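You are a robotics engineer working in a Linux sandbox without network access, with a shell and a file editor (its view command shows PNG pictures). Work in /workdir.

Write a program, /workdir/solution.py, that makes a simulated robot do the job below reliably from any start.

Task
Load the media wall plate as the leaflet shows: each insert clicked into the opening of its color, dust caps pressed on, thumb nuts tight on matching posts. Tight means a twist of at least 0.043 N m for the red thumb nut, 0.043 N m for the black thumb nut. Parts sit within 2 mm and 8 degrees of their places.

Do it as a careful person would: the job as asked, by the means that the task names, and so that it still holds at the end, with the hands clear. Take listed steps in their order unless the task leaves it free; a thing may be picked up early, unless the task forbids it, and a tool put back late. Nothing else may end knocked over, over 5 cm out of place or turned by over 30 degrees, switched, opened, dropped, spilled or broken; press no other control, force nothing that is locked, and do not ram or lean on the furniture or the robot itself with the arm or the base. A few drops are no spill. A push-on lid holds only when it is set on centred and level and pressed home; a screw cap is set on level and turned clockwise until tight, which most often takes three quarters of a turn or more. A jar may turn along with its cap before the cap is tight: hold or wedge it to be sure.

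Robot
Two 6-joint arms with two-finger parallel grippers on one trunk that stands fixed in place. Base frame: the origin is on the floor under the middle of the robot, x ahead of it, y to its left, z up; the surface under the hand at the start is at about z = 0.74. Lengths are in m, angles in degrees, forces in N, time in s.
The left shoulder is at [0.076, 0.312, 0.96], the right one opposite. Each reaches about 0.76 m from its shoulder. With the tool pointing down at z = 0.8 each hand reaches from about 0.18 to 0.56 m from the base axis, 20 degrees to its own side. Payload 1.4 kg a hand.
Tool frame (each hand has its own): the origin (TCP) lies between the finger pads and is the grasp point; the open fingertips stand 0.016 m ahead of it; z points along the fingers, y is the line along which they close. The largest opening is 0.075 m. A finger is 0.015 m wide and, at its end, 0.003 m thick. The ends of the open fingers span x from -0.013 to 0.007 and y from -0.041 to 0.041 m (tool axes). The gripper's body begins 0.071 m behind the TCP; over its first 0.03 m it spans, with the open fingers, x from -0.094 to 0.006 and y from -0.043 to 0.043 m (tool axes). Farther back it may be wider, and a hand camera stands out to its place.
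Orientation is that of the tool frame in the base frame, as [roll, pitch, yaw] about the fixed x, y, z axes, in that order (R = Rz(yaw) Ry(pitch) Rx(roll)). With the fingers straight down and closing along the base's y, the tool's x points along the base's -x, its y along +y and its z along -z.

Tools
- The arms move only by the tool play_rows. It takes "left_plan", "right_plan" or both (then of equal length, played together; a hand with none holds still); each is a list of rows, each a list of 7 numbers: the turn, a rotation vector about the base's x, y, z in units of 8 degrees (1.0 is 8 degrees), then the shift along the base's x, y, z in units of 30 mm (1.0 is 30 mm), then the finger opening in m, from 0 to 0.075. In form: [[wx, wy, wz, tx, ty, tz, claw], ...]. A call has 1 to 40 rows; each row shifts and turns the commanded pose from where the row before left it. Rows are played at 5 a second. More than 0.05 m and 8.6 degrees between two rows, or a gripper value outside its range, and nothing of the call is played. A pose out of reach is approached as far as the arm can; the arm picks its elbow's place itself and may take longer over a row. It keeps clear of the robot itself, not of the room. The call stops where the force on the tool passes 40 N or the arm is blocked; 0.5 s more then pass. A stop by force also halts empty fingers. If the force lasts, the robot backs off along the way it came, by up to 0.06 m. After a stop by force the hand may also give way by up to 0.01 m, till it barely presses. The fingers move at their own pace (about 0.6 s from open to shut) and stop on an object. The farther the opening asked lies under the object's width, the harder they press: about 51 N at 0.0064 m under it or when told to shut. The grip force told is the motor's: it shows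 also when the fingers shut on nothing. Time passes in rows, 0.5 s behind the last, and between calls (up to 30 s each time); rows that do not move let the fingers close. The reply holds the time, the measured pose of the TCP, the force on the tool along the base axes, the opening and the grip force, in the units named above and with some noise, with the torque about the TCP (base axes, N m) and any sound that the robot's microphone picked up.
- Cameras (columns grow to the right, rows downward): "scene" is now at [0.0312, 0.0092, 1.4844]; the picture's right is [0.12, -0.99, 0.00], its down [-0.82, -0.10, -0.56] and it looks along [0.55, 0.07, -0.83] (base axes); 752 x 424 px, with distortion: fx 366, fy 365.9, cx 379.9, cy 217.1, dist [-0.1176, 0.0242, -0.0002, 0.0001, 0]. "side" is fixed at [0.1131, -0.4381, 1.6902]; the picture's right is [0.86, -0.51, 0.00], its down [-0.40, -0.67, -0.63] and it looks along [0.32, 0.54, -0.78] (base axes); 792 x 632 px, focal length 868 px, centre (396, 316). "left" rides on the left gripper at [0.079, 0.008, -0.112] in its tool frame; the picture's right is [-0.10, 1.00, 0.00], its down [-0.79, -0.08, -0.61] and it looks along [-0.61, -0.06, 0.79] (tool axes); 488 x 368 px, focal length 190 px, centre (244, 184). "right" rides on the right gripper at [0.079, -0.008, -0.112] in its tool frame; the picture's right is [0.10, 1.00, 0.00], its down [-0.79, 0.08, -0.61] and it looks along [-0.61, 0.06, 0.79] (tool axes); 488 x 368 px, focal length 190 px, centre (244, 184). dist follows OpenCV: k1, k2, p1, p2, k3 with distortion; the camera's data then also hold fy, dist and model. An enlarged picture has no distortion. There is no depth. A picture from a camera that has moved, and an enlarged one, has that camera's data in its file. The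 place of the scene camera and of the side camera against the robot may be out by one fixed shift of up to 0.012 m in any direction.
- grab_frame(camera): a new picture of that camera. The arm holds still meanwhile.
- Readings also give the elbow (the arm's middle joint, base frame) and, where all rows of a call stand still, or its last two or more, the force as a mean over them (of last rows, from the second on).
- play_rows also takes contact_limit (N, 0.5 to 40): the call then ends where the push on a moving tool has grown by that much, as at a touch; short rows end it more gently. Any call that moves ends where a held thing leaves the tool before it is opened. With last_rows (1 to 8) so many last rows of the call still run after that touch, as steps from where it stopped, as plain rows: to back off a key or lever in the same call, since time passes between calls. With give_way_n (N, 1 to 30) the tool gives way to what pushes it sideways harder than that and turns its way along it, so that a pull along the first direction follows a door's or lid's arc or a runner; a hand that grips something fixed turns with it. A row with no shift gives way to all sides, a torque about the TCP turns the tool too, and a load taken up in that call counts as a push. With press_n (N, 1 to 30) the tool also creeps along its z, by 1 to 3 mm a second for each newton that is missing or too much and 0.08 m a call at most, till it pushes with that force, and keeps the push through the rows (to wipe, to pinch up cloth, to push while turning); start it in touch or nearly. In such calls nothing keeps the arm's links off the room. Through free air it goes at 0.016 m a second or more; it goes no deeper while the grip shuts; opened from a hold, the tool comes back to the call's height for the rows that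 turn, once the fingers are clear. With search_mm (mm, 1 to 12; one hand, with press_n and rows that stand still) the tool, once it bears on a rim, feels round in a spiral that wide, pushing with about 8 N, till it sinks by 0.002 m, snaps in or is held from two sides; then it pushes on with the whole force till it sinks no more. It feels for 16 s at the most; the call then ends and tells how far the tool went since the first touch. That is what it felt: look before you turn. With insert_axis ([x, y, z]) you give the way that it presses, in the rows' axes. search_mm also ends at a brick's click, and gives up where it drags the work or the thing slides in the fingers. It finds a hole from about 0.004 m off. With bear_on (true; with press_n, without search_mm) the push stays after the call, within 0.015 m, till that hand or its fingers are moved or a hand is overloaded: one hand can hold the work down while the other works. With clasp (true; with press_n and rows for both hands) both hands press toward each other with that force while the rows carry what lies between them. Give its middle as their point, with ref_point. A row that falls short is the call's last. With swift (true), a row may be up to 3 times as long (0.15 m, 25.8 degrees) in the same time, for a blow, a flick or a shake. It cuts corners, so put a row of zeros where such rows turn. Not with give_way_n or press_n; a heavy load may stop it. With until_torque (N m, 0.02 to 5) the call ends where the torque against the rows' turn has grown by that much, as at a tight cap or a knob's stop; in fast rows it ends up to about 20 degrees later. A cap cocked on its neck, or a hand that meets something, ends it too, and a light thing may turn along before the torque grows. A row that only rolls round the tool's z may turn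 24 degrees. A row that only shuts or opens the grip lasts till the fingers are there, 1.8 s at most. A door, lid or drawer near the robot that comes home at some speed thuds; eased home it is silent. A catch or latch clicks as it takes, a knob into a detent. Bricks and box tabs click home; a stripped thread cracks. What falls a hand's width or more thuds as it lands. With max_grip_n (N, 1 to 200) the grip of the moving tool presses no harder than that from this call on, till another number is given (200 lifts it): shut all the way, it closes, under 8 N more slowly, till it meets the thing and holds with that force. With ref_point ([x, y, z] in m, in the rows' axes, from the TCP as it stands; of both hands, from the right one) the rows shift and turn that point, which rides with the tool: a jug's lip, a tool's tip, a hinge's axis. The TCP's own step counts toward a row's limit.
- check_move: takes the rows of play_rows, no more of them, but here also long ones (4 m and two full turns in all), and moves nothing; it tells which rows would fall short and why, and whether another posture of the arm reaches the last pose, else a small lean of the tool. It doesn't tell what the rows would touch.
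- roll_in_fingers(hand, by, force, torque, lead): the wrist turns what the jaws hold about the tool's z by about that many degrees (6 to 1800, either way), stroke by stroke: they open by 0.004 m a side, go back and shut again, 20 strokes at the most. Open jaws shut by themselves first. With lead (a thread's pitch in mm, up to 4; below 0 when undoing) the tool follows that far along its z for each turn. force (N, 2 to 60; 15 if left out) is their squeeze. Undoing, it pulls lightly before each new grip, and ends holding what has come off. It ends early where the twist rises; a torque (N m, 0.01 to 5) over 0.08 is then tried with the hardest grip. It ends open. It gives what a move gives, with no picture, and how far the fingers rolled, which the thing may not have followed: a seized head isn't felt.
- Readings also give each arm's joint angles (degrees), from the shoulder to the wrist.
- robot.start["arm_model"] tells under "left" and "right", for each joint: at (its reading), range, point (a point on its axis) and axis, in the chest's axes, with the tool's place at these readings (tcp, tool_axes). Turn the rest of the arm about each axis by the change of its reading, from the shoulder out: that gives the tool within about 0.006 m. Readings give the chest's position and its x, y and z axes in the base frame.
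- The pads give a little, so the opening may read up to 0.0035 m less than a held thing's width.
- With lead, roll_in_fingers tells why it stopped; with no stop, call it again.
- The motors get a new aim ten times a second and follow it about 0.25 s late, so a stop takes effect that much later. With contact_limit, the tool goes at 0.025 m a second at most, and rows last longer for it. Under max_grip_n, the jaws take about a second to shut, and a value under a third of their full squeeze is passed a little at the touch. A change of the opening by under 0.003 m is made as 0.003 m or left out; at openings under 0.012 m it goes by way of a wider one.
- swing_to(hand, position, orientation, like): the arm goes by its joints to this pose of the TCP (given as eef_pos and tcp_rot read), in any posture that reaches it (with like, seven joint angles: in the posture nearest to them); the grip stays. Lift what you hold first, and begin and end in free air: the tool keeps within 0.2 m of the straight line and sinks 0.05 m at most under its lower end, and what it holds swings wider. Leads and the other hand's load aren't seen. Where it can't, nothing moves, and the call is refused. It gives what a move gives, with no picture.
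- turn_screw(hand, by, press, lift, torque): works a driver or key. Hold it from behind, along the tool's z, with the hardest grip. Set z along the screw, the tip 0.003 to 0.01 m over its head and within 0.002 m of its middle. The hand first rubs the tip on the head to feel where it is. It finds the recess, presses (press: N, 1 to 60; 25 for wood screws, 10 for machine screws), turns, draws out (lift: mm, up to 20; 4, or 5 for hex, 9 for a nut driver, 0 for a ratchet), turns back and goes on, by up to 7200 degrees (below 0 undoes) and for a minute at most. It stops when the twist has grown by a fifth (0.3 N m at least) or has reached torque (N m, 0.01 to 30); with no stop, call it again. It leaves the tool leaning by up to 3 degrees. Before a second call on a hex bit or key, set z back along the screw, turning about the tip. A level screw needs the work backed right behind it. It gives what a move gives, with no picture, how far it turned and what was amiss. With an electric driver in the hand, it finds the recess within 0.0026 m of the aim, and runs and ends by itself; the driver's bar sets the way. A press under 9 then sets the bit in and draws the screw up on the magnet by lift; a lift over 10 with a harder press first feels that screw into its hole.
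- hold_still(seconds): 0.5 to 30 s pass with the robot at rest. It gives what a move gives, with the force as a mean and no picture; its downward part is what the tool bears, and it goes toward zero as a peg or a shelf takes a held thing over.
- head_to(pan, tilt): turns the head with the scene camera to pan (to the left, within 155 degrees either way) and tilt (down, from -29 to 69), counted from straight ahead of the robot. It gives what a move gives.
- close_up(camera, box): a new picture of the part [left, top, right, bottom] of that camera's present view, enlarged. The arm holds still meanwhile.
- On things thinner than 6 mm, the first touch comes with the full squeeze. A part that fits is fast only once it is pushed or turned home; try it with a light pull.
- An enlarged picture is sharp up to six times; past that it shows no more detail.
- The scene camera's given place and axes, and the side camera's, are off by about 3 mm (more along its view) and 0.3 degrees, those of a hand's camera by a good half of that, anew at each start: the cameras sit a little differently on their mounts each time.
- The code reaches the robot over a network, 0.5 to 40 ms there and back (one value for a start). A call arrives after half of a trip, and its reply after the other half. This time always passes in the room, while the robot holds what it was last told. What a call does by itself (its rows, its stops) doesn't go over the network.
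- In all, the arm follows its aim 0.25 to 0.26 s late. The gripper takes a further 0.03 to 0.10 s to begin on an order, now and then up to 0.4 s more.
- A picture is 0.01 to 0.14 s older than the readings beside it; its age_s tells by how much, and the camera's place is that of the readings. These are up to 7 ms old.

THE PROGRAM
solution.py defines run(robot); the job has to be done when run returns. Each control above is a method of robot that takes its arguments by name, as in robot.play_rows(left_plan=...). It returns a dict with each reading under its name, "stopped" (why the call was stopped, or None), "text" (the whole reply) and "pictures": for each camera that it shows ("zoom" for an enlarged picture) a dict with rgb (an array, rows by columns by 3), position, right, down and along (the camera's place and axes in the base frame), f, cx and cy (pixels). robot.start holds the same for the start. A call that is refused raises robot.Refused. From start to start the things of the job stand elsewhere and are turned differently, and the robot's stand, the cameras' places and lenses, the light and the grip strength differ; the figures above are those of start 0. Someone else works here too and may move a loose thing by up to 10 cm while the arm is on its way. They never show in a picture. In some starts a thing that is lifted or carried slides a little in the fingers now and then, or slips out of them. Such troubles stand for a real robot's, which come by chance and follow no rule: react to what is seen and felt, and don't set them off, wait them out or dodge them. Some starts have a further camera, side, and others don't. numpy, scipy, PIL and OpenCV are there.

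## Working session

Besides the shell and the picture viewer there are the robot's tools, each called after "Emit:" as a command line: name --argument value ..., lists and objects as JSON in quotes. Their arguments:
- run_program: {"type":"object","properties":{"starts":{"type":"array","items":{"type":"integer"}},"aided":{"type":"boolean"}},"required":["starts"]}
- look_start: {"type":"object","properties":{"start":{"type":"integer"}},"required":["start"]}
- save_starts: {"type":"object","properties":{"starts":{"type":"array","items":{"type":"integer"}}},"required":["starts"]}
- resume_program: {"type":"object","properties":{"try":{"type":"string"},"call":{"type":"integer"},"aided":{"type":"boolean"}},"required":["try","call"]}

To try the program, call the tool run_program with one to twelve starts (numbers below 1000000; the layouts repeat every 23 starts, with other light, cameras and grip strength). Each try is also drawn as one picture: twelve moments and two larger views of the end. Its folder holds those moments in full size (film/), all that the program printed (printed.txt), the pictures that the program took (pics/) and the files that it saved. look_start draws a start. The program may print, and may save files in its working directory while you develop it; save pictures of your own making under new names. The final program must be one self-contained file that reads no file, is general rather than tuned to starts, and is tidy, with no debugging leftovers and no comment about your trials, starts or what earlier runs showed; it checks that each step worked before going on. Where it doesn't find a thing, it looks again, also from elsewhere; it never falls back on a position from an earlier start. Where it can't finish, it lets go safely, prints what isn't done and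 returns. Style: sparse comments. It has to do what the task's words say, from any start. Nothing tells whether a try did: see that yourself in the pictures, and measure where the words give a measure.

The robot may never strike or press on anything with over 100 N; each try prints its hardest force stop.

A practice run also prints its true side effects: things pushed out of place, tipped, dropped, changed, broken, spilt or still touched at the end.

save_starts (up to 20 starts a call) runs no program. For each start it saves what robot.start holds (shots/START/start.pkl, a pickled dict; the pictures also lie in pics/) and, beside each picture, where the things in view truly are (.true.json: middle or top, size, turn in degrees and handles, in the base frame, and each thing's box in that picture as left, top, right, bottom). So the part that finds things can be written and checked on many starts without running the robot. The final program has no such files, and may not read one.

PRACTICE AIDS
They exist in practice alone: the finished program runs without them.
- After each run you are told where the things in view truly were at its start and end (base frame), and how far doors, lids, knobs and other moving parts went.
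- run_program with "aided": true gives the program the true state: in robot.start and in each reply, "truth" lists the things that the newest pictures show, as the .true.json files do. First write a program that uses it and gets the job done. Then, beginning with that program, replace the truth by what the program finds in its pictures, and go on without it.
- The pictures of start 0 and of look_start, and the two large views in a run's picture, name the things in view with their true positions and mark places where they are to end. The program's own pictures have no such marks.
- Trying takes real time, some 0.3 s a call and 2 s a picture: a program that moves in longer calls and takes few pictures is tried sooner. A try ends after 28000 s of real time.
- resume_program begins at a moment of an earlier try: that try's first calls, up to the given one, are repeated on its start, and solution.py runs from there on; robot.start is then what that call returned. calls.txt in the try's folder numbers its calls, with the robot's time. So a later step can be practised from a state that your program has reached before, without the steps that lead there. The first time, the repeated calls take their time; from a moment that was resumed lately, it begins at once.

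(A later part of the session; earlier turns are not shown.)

```bash
cd /workdir && wc -l src/*.py && ls runs | tail -5
```

```text
   112 src/a_kin.py
   175 src/b_shapes.py
   102 src/c_things.py
   299 src/d_vision.py
   224 src/e_arm.py
   266 src/f_world.py
   163 src/g_plan.py
   569 src/h_job.py
  1910 total
029_start3
029_start4
029_start5
029_start6
029_start7
```

```bash
cd /workdir && cat src/h_job.py
```

```text
# ---------------------------------------------------------------- the job

TILES = [(x, y, 0.75) for x in (0.58, 0.36) for y in (0.35, 0.03, -0.29)]
CALIBRATION = (((-0.08, 0.1, 0.16), -70, 10), ((-0.04, 0.05, 0.12), -20, 25), ((-0.08, 0, 0.13), 15, 20),
               ((-0.15, 0.03, 0.09), -10, 50), ((-0.03, 0.2, 0.11), -45, 25))
PUSHES = (10, 14, 17, 20, 23, 26, 29, 32, 36, 42)
NUT_OPENING, TIGHT = 0.033, 0.115
SETBACKS = (0.0008, 0.0026, -0.0008, 0.0016, 0, 0.0038)


def across(T):
    """The way up from a grasp that keeps the part between the fingers."""
    return unit(Z - T[2, 1] * T[:3, 1])


class Job:
    def __init__(self, robot):
        self.robot, self.world, self.rng = robot, World(), np.random.default_rng(0)
        self.arms = [Arm(robot, hand) for hand in HANDS]
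        self.lens, self.scene_camera, self.tiles = None, None, []
        JOB.append(self)  #dbg

    # ------------------------------------------------------------ moving

    def travel(self, arm, T):
        """Move up, across and down to T, no higher than need be."""
        for other in self.arms:
            if other is not arm:
                self.park(other)
        arm.parked, others = False, self.world.others(arm.part)
        points, margins = hand_points(round(1000 * arm.gap), round(1000 * max(arm.gap, arm.claw)))
        if arm.part:
            points = np.vstack([points, apply(arm.held, arm.part.model.at[::6])])
        cloud = points, np.r_[margins, np.zeros(len(points) - len(margins))] + 0.008

        def above(S, floor):
            return raised(S, max(0, floor - apply(S, points)[:, 2].min()))

        home = tool_pose((0.35, 0.25 * arm.side, 0.92), 0, 10)
        for floor, via in ((0, []), (0.775, []), (0.8, []), (0.835, []), (0.87, []), (0.87, [home])):
            stops, path = [arm.joints(above(S, floor)) for S in (arm.tool(), *via, T)], []
            for a, b in zip(stops, stops[1:]):
                steps = np.linspace(0, np.pi, 3 + int(np.abs(b - a).max() / 5))
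                path += [above(arm.tool(a + (b - a) * (1 - np.cos(s)) / 2), floor) for s in steps]
            if room(np.array(path), cloud, others).min() > 1:
                break
        if path[0][2, 3] > arm.tool()[2, 3] + 0.002:
            arm.line(path[0], 0.02, still=0)
        if not arm.in_step:
            arm.swing(arm.q)
        arm.follow(arm.joints(path[1:]))
        if path[-1][2, 3] > T[2, 3] + 0.002:
            arm.line(T, 0.02)
        if np.abs(arm.q - arm.joints(T)).max() > 4:
            arm.in_step = False
            say('short', arm.q, arm.joints(T))  #dbg
            raise Trouble('the arm fell short')

    def park(self, arm):
        if not arm.parked:
            T = tool_pose((0.2, 0.47 * arm.side, 0.97), 50 * arm.side, 0)
            arm.claw = OPEN
            if self.world.holder is not None:
                self.travel(arm, T)
            arm.swing(arm.joints(T))
            arm.parked = True

    # ------------------------------------------------------------ seeing

    def scene(self, point, width, white=(255, 255, 255)):
        return View(zoom(self.robot, 'scene', self.lens, camera_of(self.lens), point, width), self.scene_camera, white)

    def survey(self):
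        """Find the holder, the boards, the leaflet and all loose parts with the head's camera."""
        world = self.world
        for arm in self.arms:
            self.park(arm)
        if self.lens is None:
            self.robot.head_to(pan=0, tilt=55)
            self.lens = self.robot.grab_frame(camera='scene')['pictures']['scene']
            self.scene_camera = camera_of(self.lens)
        overview = self.scene((0.62, 0.03, 0.76), 1.15)
        found = world.scan(overview, world.holder_model, PLATE_TOP, (0.45, 0.6), 1)
        if not found:
            raise Trouble('the wall plate was not found')
        T, close = found[0], self.scene(found[0][:3, 3], 0.32)
        for reach in (10, 4):
            T = fit([close], world.holder_model, T, spread_of((0.3, 0.3, 3), 15 if world.holder is None else np.array([9, 9, 0.3])), (), reach)
        white = world.white(close, T)
        if world.holder is None:
            overview.camera = self.scene_camera = raised(self.scene_camera, PLATE_TOP - T[2, 3])
        world.move_holder(pose(rot(Z, np.degrees(np.arctan2(T[1, 0], T[0, 0]))), (*T[:2, 3], PLATE_TOP)))
        near = [p.last_seen - 0.07 * X for p in world.parts if not p.seated and p.last_seen is not None and p.last_seen[0] < 0.42]
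        self.tiles = [self.scene(point, 0.4, white) for point in TILES + near]
        world.boards = [fit(self.tiles, world.board_model, T, spread_of((0.1, 0.1, 2), np.array([4, 4, 0.5])), (), 6)
                        for T in world.scan(overview, world.board_model, BOARD_TOP, (0.45, 0.6), 2)]
        world.leaflet = next(iter(world.scan(overview, world.leaflet_model, TABLE, (0.72,), 1)), world.leaflet)
        world.find_parts(self.tiles, [part for part in world.parts if not part.seated])
        log_survey(self)  #dbg

    def calibrate(self, arm):
        """Learn the arm's errors from how its camera sees the plate."""
        world, sightings, whites = self.world, [], []
        for offset, yaw, tilt in CALIBRATION:
            point = world.holder[:3, 3]
            T = tool_pose(point + np.array(offset) * [1, arm.side, 1], yaw * arm.side, tilt)
            poses = np.array([shifted(T, np.array([-0.6, 0.8 * arm.side, 0]) * back) for back in np.arange(0, 0.25, 0.01)])
            self.travel(arm, poses[np.maximum(strain(arm, poses), 0.1).argmin()])
            if not sightings:
                arm.find_fingers()
            view = arm.look(point, 0.29)
            score, T = locate(view, world.holder_model, world.holder, 100, spread_of(5, 20), arm.body(), (-4, 0, 4), (0.9, 0.95, 1, 1.05, 1.1))
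            say('cal', arm.hand, round(score, 2), gap_of(world.holder, T))  #dbg
            if score > 0.45:
                sightings.append((arm.q, world.holder @ inv(T) @ view.camera))
                whites.append(world.white(view, T))
                arm.calibrate(sightings)
        if len(sightings) < 3:
            raise Trouble(f'the {arm.hand} camera did not find the plate')
        arm.white = np.median(whites, axis=0)
        say('   offsets', arm.offsets, arm.base * 1000, 'residual', arm.residual, 'white', arm.white)  #dbg

    def vantage(self, arm, point, like=None, axis=None):
        """Bring the hand's camera to where it has a clear view of a point and what is round it. Tells whether it could."""
        T = np.array([tool_pose(point, yaw, tilt) @ pose(None, (0.004, 0, -back))
                      for yaw in range(-180, 180, 15) for tilt in range(-30, 45, 10) for back in (0.05, 0.07, 0.09)])
        T = T[strain(arm, T) < NEVER]
        points, margins = hand_points(75, 75)
        T = T[room(T, (points, margins + 0.012), self.world.others()) > 1]
        if not len(T):
            return False
        eyes = T[:, :3, :3] @ EYE + T[:, :3, 3]
        sight = eyes - point
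        distance = np.linalg.norm(sight, axis=1)
        ring = point + 0.012 * np.array([0 * X, X, Y, -X, -Y])
        cost = strain(arm, T) + 2 * np.mean([~in_sight(eyes, p, self.world.fixtures()) for p in ring], axis=0)
        cost += ((np.degrees(np.arcsin(sight[:, 2] / distance)) - 52) / 30) ** 2 + 5 * distance + 0.15 * self.rng.random(len(T))
        if like is not None:
            cost += 0.25 * np.linalg.norm(T[:, :3, :3] - like[:3, :3], axis=(1, 2))
        if axis is not None:
            cost += 4 * np.maximum(0.55 - np.abs(sight @ axis) / distance, 0)
        arm.claw = OPEN
        self.travel(arm, T[cost.argmin()])
        return True

    def registered(self, arm, point):
        """A wide view from the hand, its camera put right by the holder or else a board that it shows."""
        view, world, anchored = arm.look(point, 0.22), self.world, False
        for i, (model, T) in enumerate([(world.holder_model, world.holder)] + [(world.board_model, T) for T in world.boards]):
            others = [o for o in world.others() if o[1] is not T] + arm.body()
            if len(view.outline(model, T, others)[0]) > 0.12 * len(model.at):
                origin = pose(None, point)
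                group = Group([(model, T)], origin)
                spread = spread_of((0.1, 0.1, 2), np.array([4, 4, 0.5])) if anchored else spread_of((0.7, 0.7, 2), 4)
                score, seen = locate(view, group, origin, 0.012 * view.scale(point), spread, others)
                say('   register', i, round(score, 2), gap_of(origin, seen)); show(view, [(group, seen)], 'register', others)  #dbg
                if score < 0.3:
                    raise Trouble('things are not where they stood')
                if anchored:
                    world.boards[i - 1] = seen @ inv(origin) @ T
                else:
                    view.camera, anchored = origin @ inv(seen) @ view.camera, True
        return view

    def inspect(self, arm, part, like=None):
        """See from close by how the part lies."""
        world, point, sure = self.world, part.middle(), False
        if self.vantage(arm, point, like, None if part.is_insert else part.pose[:3, 2]):
            wide = self.registered(arm, point)
            correction = wide.camera @ inv(arm.tool() @ arm.mount)
            view = arm.look(point, 0.1)
            view.camera = correction @ view.camera
            found = world.recognise(view, part, point, arm.body(), slack=0.004)
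            show(view, [(part.model, T) for _, T in found[:1]], 'inspect', world.others(part) + arm.body())  #dbg
            evidence, T = found[0] if found else (0, None)
            sure = world.credible(view, part, evidence, T, arm.body())
            if not sure:
                view, (evidence, T) = wide, world.search([wide], part, arm.body())
                sure = world.credible(view, part, evidence, T, arm.body())
            say('   inspect', [round(e) for e, _ in found[:5]], round(evidence), sure, T is not None and gap_of(part.pose, T), T is not None and versus_truth(self, part, T))  #dbg
        if not sure:
            part.not_at.append(point)
            raise Trouble('it is not where it was seen')
        part.odds = np.clip(part.odds, -40, 40) * round(T[:3, 2] @ part.pose[:3, 2])
        part.odds += 100 * part.is_nut * (world.started(part, T) - world.started(part, T @ part.flip))
        part.weigh_ends(view, T, world.others(part) + arm.body())
        if not part.is_insert: say('   odds %.0f' % part.odds)  #dbg
        part.pose = world.settled(part, part.likelier(T))
        part.last_seen = part.middle()

    def find(self, part):
        """Look for a part with the head's camera, then with the hands' cameras behind and beside things."""
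        world, part.odds = self.world, 0.0
        self.survey()
        hideouts = [apply(T, (x, 0.075, -0.004)) for T in world.boards for x in (-0.055, 0.055)]
        hideouts += [apply(world.holder, p) for p in ((-0.06, 0.1, -0.03), (0.06, 0.1, -0.03), (0.125, 0, -0.03), (-0.125, 0, -0.03), (0, 0, 0.01))]
        kin = [p.middle() for p in world.parts if p.pose is not None and (p.is_nut or p.has_rods) == (part.is_nut or part.has_rods) and not p.seated]
        near = np.mean(kin or hideouts, axis=0) if part.last_seen is None else part.last_seen
        for point in sorted(hideouts + [near], key=lambda p: np.linalg.norm(p - near)):
            arm = self.nearer(point)
            if part.pose is None and self.vantage(arm, point):
                evidence, T = world.search([self.registered(arm, point)], part, arm.body())
                say('   sweep', 1000 * point, round(evidence))  #dbg
                part.pose = world.settled(part, T) if evidence > 30 else None
        if part.pose is None:
            part.not_at = []
            raise Trouble('it was not found')

    def nearer(self, point):
        return self.arms[int(point[1] < 0)]

    def sight(self, arm, part, T, reach, spread, others=(), trust=1.0):
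        """The part's pose as the hand's camera sees it. Its distance, which a picture tells poorly, is trusted only in part."""
        middle, others = part.middle(T), [*others, *arm.body()]
        view = arm.look(middle, 2.7 * (part.model.radius + reach))
        found = [locate(view, part.model, T, r * view.scale(middle), spread, others) for r in (reach, reach / 4)]
        evidence, score, seen = max(((view.evidence(part.model, H, others), s, H) for s, H in found), key=lambda f: f[0])
        part.weigh_ends(view, seen, others)
        ray = unit(part.middle(seen) - view.eye)
        say('   sight', round(score, 2), round(evidence), '' if part.is_insert else 'odds %.0f' % part.odds, gap_of(pose(arm.tool()[:3, :3], middle), pose(seen[:3, :3] @ T[:3, :3].T @ arm.tool()[:3, :3], part.middle(seen))), 'depth %.1f' % (1000 * (part.middle(seen) - middle) @ ray)); show(view, [(part.model, seen)], 'sight', others)  #dbg
        if score < 0.22 or score < 0.33 and evidence < 15:
            raise Trouble('it is not where it should be')
        return shifted(seen, (trust * (0.7 if part.is_insert else 0.4) - 1) * ((part.middle(seen) - middle) @ ray) * ray)

    def sight_held(self, arm, others=()):
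        part, T = arm.part, arm.tool() @ arm.held
        axes = np.kron(np.eye(2), arm.tool()[:3, :3])
        spread = axes @ spread_of((0.7, 2, 0.7), np.array([2, 1, 2])) @ axes.T
        sunk = part.has_rods and others and apply(T, part.model.points)[:, 2].min() < others[0][1][2, 3] + 0.001
        seen = self.sight(arm, part, T, 0.006, spread, others, 0 if sunk else 1)
        arm.held = inv(arm.tool()) @ seen

    def sight_holder(self, arm, T, point, reach=0.005):
        """The holder's pose as the hand's camera sees it, T being the expected one."""
        world, origin = self.world, pose(None, point)
        seated = [(p.model, T @ inv(world.holder) @ p.pose) for p in world.parts if p.seated]
        group = Group([(world.holder_model, T), *seated], origin)
        others = arm.body() + ([(arm.part.model, arm.tool() @ arm.held)] if arm.part else [])
        view = arm.look(point - 0.01 * Z, 0.19)
        ray, spread = unit(point - view.eye), spread_of(0.7, 2)
        if ray[2] > -0.22:  # Seen edge-on, the plate does not show its distance.
            spread[3:, 3:] -= 0.999 * spread[3, 3] * np.outer(ray, ray)
        score, seen = locate(view, group, origin, reach * view.scale(point), spread, others)
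        say('   holder', round(score, 2), gap_of(origin, seen)); show(view, [(group, seen)], 'holder', others)  #dbg
        if score < 0.35:
            raise Trouble('the plate is not where it stood')
        return seen @ inv(origin) @ T

    # ------------------------------------------------------------ taking and leaving

    def take(self, part, grasp):
        arm, G, T = grasp.arm, grasp.tool, part.pose
        up, others = across(T @ G), self.world.others(part)
        arm.claw = min(OPEN, grasp.width + 2 * grasp.spare + 0.001)
        self.travel(arm, shifted(T @ G, 0.03 * up))
< truncated lines 258-300 >
...ck * arm.skid((holder @ place)[:3, 3])
        for turn in range(7):
            goal = shifted(holder @ place, offset)
            point = apply(goal, tip)
            up = (0.003 + 2 * within) * arm.arc(point)
            short = (point + up - apply(arm.tool() @ arm.held, tip))[2]
            if short > 0.002:
                arm.rock(short, point)
            elif turn == 0:
                arm.line(shifted(goal, up + 0.001 * Z) @ inv(arm.held), 0.005, learn=False)
            arm.settle(shifted(goal, up) @ inv(arm.held), point + up, 0.8 * within, 0.002, 1.5)
            arm.brace(point)
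            holder = self.sight_holder(arm, holder, point)
            if turn < 2:
                self.sight_held(arm, self.on_holder(holder))
            error = apply(arm.tool() @ arm.held, tip) - apply(shifted(holder @ place, offset), tip)
            miss = np.linalg.norm(error - error[2] * arm.arc(point))
            say('   align', 1000 * (error - error[2] * arm.arc(point)), 'over %.1f' % (1000 * error[2]), gap_of(holder @ place, arm.tool() @ arm.held)[:3], arm.force, truth_of(self, arm.part))  #dbg
            if miss < within * (1 + 0.2 * turn) and abs(error[2] - up[2]) < 0.0035:
                break
        return holder, error[2]

    def on_holder(self, holder):
        world = self.world
        return [(world.holder_model, holder)] + [(p.model, holder @ inv(world.holder) @ p.pose) for p in world.parts if p.seated]

    def height_over(self, arm, holder, place):
        """How far the held part stands over its seat, and the holder's pose."""
        holder = self.sight_holder(arm, holder, (holder @ place)[:3, 3])
        self.sight_held(arm, self.on_holder(holder))
        say('   over seat', gap_of(holder @ place, arm.tool() @ arm.held), arm.force, truth_of(self, arm.part))  #dbg
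        off = (inv(holder @ place) @ arm.tool() @ arm.held)[:3, 3]
        return off[2] if np.linalg.norm(off[:2]) < 0.005 else max(off[2], arm.part.rim), holder

    def lower(self, arm, holder, place, height, enough, within, setback):
        """Lower the held part past the height at which it meets an edge. Gives its height over the seat, and the holder's pose."""
        part = arm.part
        holder, over = self.align(arm, holder, place, height, within, setback)
        arm.rock(-over - 0.004, (arm.tool() @ arm.held)[:3, 3])
        over, holder = self.height_over(arm, holder, place)
        if over < enough - 0.001:
            return over, holder
        point = apply(arm.tool() @ arm.held, -height * part.is_insert * Z)
        arm.stir(point, 0.3 if part.is_cap else 0.5, over - enough + 0.002, 10 if part.is_insert and over < part.rim - 0.0005 else 6)
        return self.height_over(arm, holder, place)

    def set_in(self, arm, seat):
        """Set the held part in as far as it goes without force."""
        part, holder = arm.part, self.world.holder
        place, tip = inv(holder) @ seat, max(part.rim, -part.model.low[2])
        T = seat @ inv(arm.held)
        self.travel(arm, raised(T, max(tip + 0.03, PLATE_TOP + 0.055 - apply(T, EYE)[2])))
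        part.last_seen = part.middle(seat)
        holder, over = self.sight_holder(arm, holder, seat[:3, 3], 0.012), 1
        for setback in SETBACKS:
            say('   attempt', 1000 * setback, round(arm.reply['t']))  #dbg
            if part.has_rods and over > tip - 0.004:
                over, holder = self.lower(arm, holder, place, tip - 0.002, tip - 0.001, 0.0012, 0)
            if not part.has_rods or part.entered < over < tip - 0.002:
                over, holder = self.lower(arm, holder, place, part.rim - 0.0005, part.entered, 0.0005, setback)
            if over < part.entered:
                return holder, place
        raise Trouble('it did not go in')

    def can_press(self, arm):
        """Whether the wrist can bear a push in this grip, and the fingertips stay off the plate."""
        lowest = apply(inv(arm.held), hand_model(round(1000 * arm.gap)).points)[:, 2].min()
        say('   can press: lever %.0f lowest %.1f' % (1000 * lever(arm.tool()), 1000 * lowest))  #dbg
        return lever(arm.tool()) < LONGEST_LEVER + 0.01 and (arm.part.is_cap or lowest > 0.001)

    def press(self, arm, holder, place):
        """Push the held part down, harder each time, till it clicks. Gives its height over the seat."""
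        part, q = arm.part, arm.q
        rest, point = q + arm.lag.mean(0), part.middle(arm.tool() @ arm.held)
        arm.grip(0, 200 if part.is_insert else 20)
        for i, force in enumerate(PUSHES):
            if arm.clicked or arm.gap < 0.005:
                break
            low, top = (rest + arm.load(q, point, rot(Z, 140 * i) @ X * (i > 1) - f * Z) for f in (4, force))
            with contextlib.suppress(Trouble):
                arm.play([low, (low + top) / 2, top, top, low, low], swift=True)
            say('   push', force, arm.clicked, gap_of(holder @ place, arm.tool() @ arm.held), arm.force)  #dbg
        arm.play([arm.q] * 2)
        part.presses += 1
        over = self.height_over(arm, holder, place)[0]
        part.seated = over < 0.003 if arm.clicked else over < 0.0005 and part.presses > 3
        return over

    def widest_sweep(self, part):
        """The arm and the tool poses of the widest clockwise sweep round a nut on its post."""
        centre, others, found = apply(self.world.seat(part), 0.0095 * Z), self.world.others(part), []
        for arm, tilt in itertools.product(self.arms, range(25, 56, 5)):
            T = np.array([tool_pose(centre, yaw, tilt) @ pose(None, -PAD + [-0.002, 0, 0.0015]) for yaw in range(150, -151, -5)])
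            q, _, joint = arm.solve(T)
            good = (q[:, 2] > STRETCHED + 3) & (joint > 8) & (room(T, hand_points(15, 32), others) > 1.3)
            for free, run in itertools.groupby(range(len(T)), good.__getitem__):
                run = list(run)
                if free and len(run) > 5:
                    spare = max(len(run) - 22, 0) // 2
                    found.append((min(len(run), 22) - 0.006 * tilt ** 2, arm, T[run[spare:len(run) - spare]]))
        if not found:
            raise Trouble('there is no room to turn it')
        return max(found, key=lambda f: f[0])[1:]

    def nut_height(self, arm, part, holder, place):
        """How far the nut stands over its seat, and the holder's pose."""
        holder = self.sight_holder(arm, holder, (holder @ place)[:3, 3])
        seat, others = holder @ place, self.on_holder(holder) + arm.body()
        view = arm.look(part.middle(seat), 0.06)
        fits = [fit([view], part.model, raised(seat, h), spread_of(0.7, np.array([0.4, 0.4, 2])), others, 10) for h in (0, 0.002, 0.004, 0.006)]
        evidence, T = max(((view.evidence(part.model, T, others), T) for T in fits), key=lambda f: f[0])
        say('   nut', round(evidence), gap_of(seat, T), truth_of(self, part)); show(view, [(part.model, T)], 'nut', others)  #dbg
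        if evidence < 15:
            raise Trouble('it is not on its post')
        return (inv(seat) @ T)[2, 3], holder

    def stroke(self, arm, sweep, legs, squeeze):
        """Grip the nut, turn it along the sweep till it stops, and let go. Gives the twists read on the way, and the steps made."""
        axis, twists, steps = apply(sweep[0], PAD), [], 0
        log = [1000 * (apply(arm.tool(), PAD) - axis)]  #dbg
        with contextlib.suppress(Trouble):
            arm.grip(0, squeeze)
            for leg in np.array_split(arm.joints(sweep[1:]), legs):
                if 0.012 < arm.gap < 0.0165 and max(twists, default=0) < 1.5 * TIGHT:
                    arm.follow([q + arm.load(q, axis, -Z) for q in leg], learn=False)
                    steps += len(leg)
                    twists += [arm.torque[2]] * (0.012 < arm.gap < 0.0165)
                    log.append(1000 * (apply(arm.tool(), PAD) - apply(sweep[steps], PAD)))  #dbg
        say('   stroke', squeeze, np.round(100 * np.array(twists)), 'gap %.1f' % (1000 * arm.gap), *log, round(arm.reply['t']))  #dbg
        arm.claw = NUT_OPENING
        arm.play([arm.aim, arm.q])
        if not arm.in_step:
            self.travel(arm, raised(sweep[steps], 0.03))
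            arm.line(sweep[steps], 0.008)
        return twists, steps

    def screw(self, part):
        """Turn a nut that sits on its post, stroke by stroke, till it is down and bears the twist at which the fingers slip."""
        world, seen = self.world, []
        arm, tools = self.widest_sweep(part)
        place, seat, steps = inv(world.holder) @ world.seat(part), world.seat(part)[:3, 3], len(tools) - 1
        say('   strokes', arm.hand, desc(tools[0]), desc(tools[-1]), arm.lag.ravel())  #dbg
        arm.claw = NUT_OPENING
        for i in (0, steps // 2, steps):  # The arm's error changes along the sweep.
            self.travel(arm, raised(tools[i], 0.03))
            seen.append(self.sight_holder(arm, world.holder, seat, 0.012))
        holder, errors = seen[0], np.array([(T @ place - seen[0] @ place)[:3, 3] for T in seen])
        tools[:, :3, 3] += np.vander(np.linspace(0, 1, len(tools)), 3) @ np.polyfit((0, 0.5, 1), errors, 2)
        heights, twists, trim, squeeze, tight = [0.006], [], np.zeros(3), 18, False
        for stroke in range(1600 // len(tools)):
            offset = (holder @ place)[:3, 3] - seat + 0.7 * max(heights[-1], 0) * Z
            if stroke == 0:
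                arm.line(shifted(tools[-1], offset), 0.008)
            arm.follow(arm.joints([shifted(T, offset + trim) for T in tools[steps::-1]]), still=3, learn=False)
            trim = np.clip(trim - 0.6 * (apply(arm.tool(), PAD) - apply(tools[0], PAD) - offset), -0.007, 0.007)
            if stroke % 4 == 0 or tight:
                over, holder = self.nut_height(arm, part, holder, place)
                heights.append(over)
                if tight and over < 0.0012:
                    part.seated, part.pose = True, world.seat(part)
                    break
                if len(heights) > 5 and over > max(heights[-5] - 0.0008, 0.002):
                    raise Trouble('it does not run on its thread')
                squeeze = 18 if over > 0.002 else min(max(30, squeeze + 8 * (over < 0.001)), 60)
            offset = (holder @ place)[:3, 3] - seat + 0.7 * max(heights[-1], 0) * Z
            sweep = [shifted(T, offset) for T in tools]
            if np.linalg.norm(apply(arm.tool(), PAD) - apply(sweep[0], PAD)) < 0.003:
                felt, steps = self.stroke(arm, sweep, 1 if heights[-1] > 0.002 else 3, squeeze)
                twists += felt
                tight = len(twists) > 4 and np.median(twists[-5:]) > TIGHT
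            else:
                say('   stroke 0 [] skipped', 1000 * (apply(arm.tool(), PAD) - apply(sweep[0], PAD)), 1000 * trim)  #dbg
                steps = 0
            if steps < 5:
                steps = 5
                arm.follow(arm.joints(sweep[1:6]), still=0, learn=False)
        self.lift(arm, 0.04)

    def choose(self, planner, shunned):
        grasp = planner.grasp(shunned) if len(shunned) < 3 else None
        return grasp or planner.pinch(self.rng, shunned)

    def step(self, part, shunned):
        """Bring the part one move nearer to being mounted."""
        world = self.world
        if part.pose is None:
            self.find(part)
        elif part.is_nut and world.started(part, part.pose):
            return self.screw(part)
        planner = Planner(world, self.arms, part)
        grasp = planner.grasp(shunned)
        if grasp:
            self.inspect(grasp.arm, part, part.pose @ grasp.tool)
        else:
            self.inspect(self.nearer(part.middle()), part)
        started = world.started(part, part.pose)
        if started and part.is_nut:
            return self.screw(part)
        grasp = self.choose(planner, shunned)
        if grasp is None:
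            raise Trouble('the fingers cannot get at it')
        arm = grasp.arm
        say('   grasp', arm.hand, desc(part.pose @ grasp.tool), 'w %.1f spare %.0f cost %.2f' % (1000 * grasp.width, 1000 * grasp.spare, grasp.cost), 'exact' if grasp.exact else planner.pinched, 'started' * started)  #dbg
        shunned.append(part.pose @ grasp.tool)
        self.take(part, grasp._replace(tool=raised(grasp.tool, 0.001 * started)))
        if started and grasp.exact:
            holder = self.sight_holder(arm, world.holder, part.middle(), 0.01)
            if self.press(arm, holder, inv(world.holder) @ world.seat(part)) < 0.003:
                return self.release(arm)
        self.lift(arm)
        self.sight_held(arm)
        arm.held = part.likelier(arm.held)
        shunned.clear()
        T, is_seat = planner.destination(arm, arm.held, arm.gap, grasp.exact)
        say('   to', desc(T @ inv(arm.held)), 1000 * part.middle(T), is_seat)  #dbg
        if not is_seat:
            return self.put_down(arm, T)
        holder, place = self.set_in(arm, T)
        if not part.is_nut and (arm.clicked or self.can_press(arm)) and self.press(arm, holder, place) > part.entered:
            raise Trouble('it did not go in')
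        self.release(arm)

    def recover(self):
        """After trouble: leave what is held on the table, and get the hands clear."""
        for arm in self.arms:
            try:
                if arm.part:
                    arm.rest()
                    arm.part.last_seen = np.r_[apply(arm.tool(), PAD)[:2], TABLE + 0.01]
                if arm.part and arm.gap > 0.003 and not arm.clicked:
                    self.lift(arm)
                    self.put_down(arm, Planner(self.world, self.arms, arm.part).destination(arm, arm.held, arm.gap, False)[0])
                elif not arm.parked:
                    if arm.part and arm.clicked:
                        arm.part.seated = True
                    arm.part = None
                    arm.grip(max(arm.claw, arm.gap + 0.011))
                    self.lift(arm, 0.04)
            except Trouble:
                arm.part = None

    def mount(self, part):
        shunned, troubles = [], 0
        for _ in range(20):
            say(part.name, round(check_time(self.robot.hold_still(seconds=0.5))))  #dbg
            try:
                self.step(part, shunned)
            except Trouble as trouble:
                say('   TROUBLE', trouble)  #dbg
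                troubles += 1
                if troubles % 3 == 0 and part.pose is not None:
                    part.not_at.append(part.middle())
                self.recover()
                part.pose = self.world.seat(part) if part.seated else None
            if part.seated or troubles > 6:
                return


def run(robot):
    job = Job(robot)
    job.survey()
    for arm in job.arms:
        job.calibrate(arm)
    for part in job.world.parts:
        if skip(job, part): continue  #dbg
        if part.home[0] is None or part.home[0].seated:
            job.mount(part)
    for arm in job.arms:
        job.park(arm)
    print('not done:', [part.name for part in job.world.parts if not part.seated])
```

```bash
cd /workdir && sed -n 254,304p src/h_job.py
```

```text
        arm, G, T = grasp.arm, grasp.tool, part.pose
        up, others = across(T @ G), self.world.others(part)
        arm.claw = min(OPEN, grasp.width + 2 * grasp.spare + 0.001)
        self.travel(arm, shifted(T @ G, 0.03 * up))
        for height, reach in ((0.014, 0.01), (0.003, 0.005), (0, 0.003)):
            camera = arm.tool() @ arm.mount
            if in_sight(apply(T, part.model.spot), camera[:3, 3], others).mean() > 0.3:
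                seen = self.sight(arm, part, T, reach, spread_of((0.7, 0.7, 2), 3), others)
            else:
                seen = camera @ inv(self.registered(arm, part.middle()).camera) @ part.pose
            others, T = [(model, shifted(S, part.middle(seen) - part.middle(T))) for model, S in others], seen
            goal = shifted(T @ G, height * up)
            if height:
                arm.line(goal, 0.005, learn=height > 0.01)
            arm.settle(goal, apply(goal, PAD), 0.0008, 0.002 if height else 0.0008, 2, 2)
        miss = gap_of(T @ G @ pose(None, PAD), arm.tool() @ pose(None, PAD))
        arm.grip(0, 15 if not (part.is_insert and grasp.exact) else 200 if grasp.width < 0.025 else 25)
        say('   gripped', miss, 'gap %.1f of %.1f' % (1000 * arm.gap, 1000 * grasp.width), arm.force)  #dbg
        if arm.gap < 0.4 * grasp.width:
            raise Trouble('the fingers missed it')
        arm.part, arm.clicked = part, False
        arm.held = pose(None, PAD) @ twist(np.r_[np.radians(-miss[:3]), -miss[3:] / 1000] * [0, 1, 0, 1, 0, 1]) @ pose(None, -PAD) @ inv(G)

    def lift(self, arm, height=0.03):
        arm.line(raised(arm.tool(), height), 0.007, learn=False)

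    def release(self, arm):
        part, arm.part = arm.part, None
        part.pose = self.world.seat(part) if part.seated else arm.tool() @ arm.held
        part.last_seen = part.middle()
        arm.grip(arm.gap + 0.011)
        arm.line(shifted(arm.tool(), 0.035 * across(arm.tool())), 0.008, learn=False)

    def put_down(self, arm, T):
        goal = T @ inv(arm.held)
        self.travel(arm, raised(goal, 0.02))
        arm.line(raised(goal, -0.002), 0.005, learn=False)
        say('   put', gap_of(goal, arm.tool()), arm.force)  #dbg
        self.release(arm)

    # ------------------------------------------------------------ mounting

    def align(self, arm, holder, place, height, within, setback):
        """Bring the held part over its place on the holder, so that the shoulder lowers it to this height dead on."""
        part = arm.part
        tip = -height * Z if part.is_insert else 0 * Z
        offset = height * Z - setback * arm.skid((holder @ place)[:3, 3])
        for turn in range(7):
            goal = shifted(holder @ place, offset)
            point = apply(goal, tip)
            up = (0.003 + 2 * within) * arm.arc(point)
```

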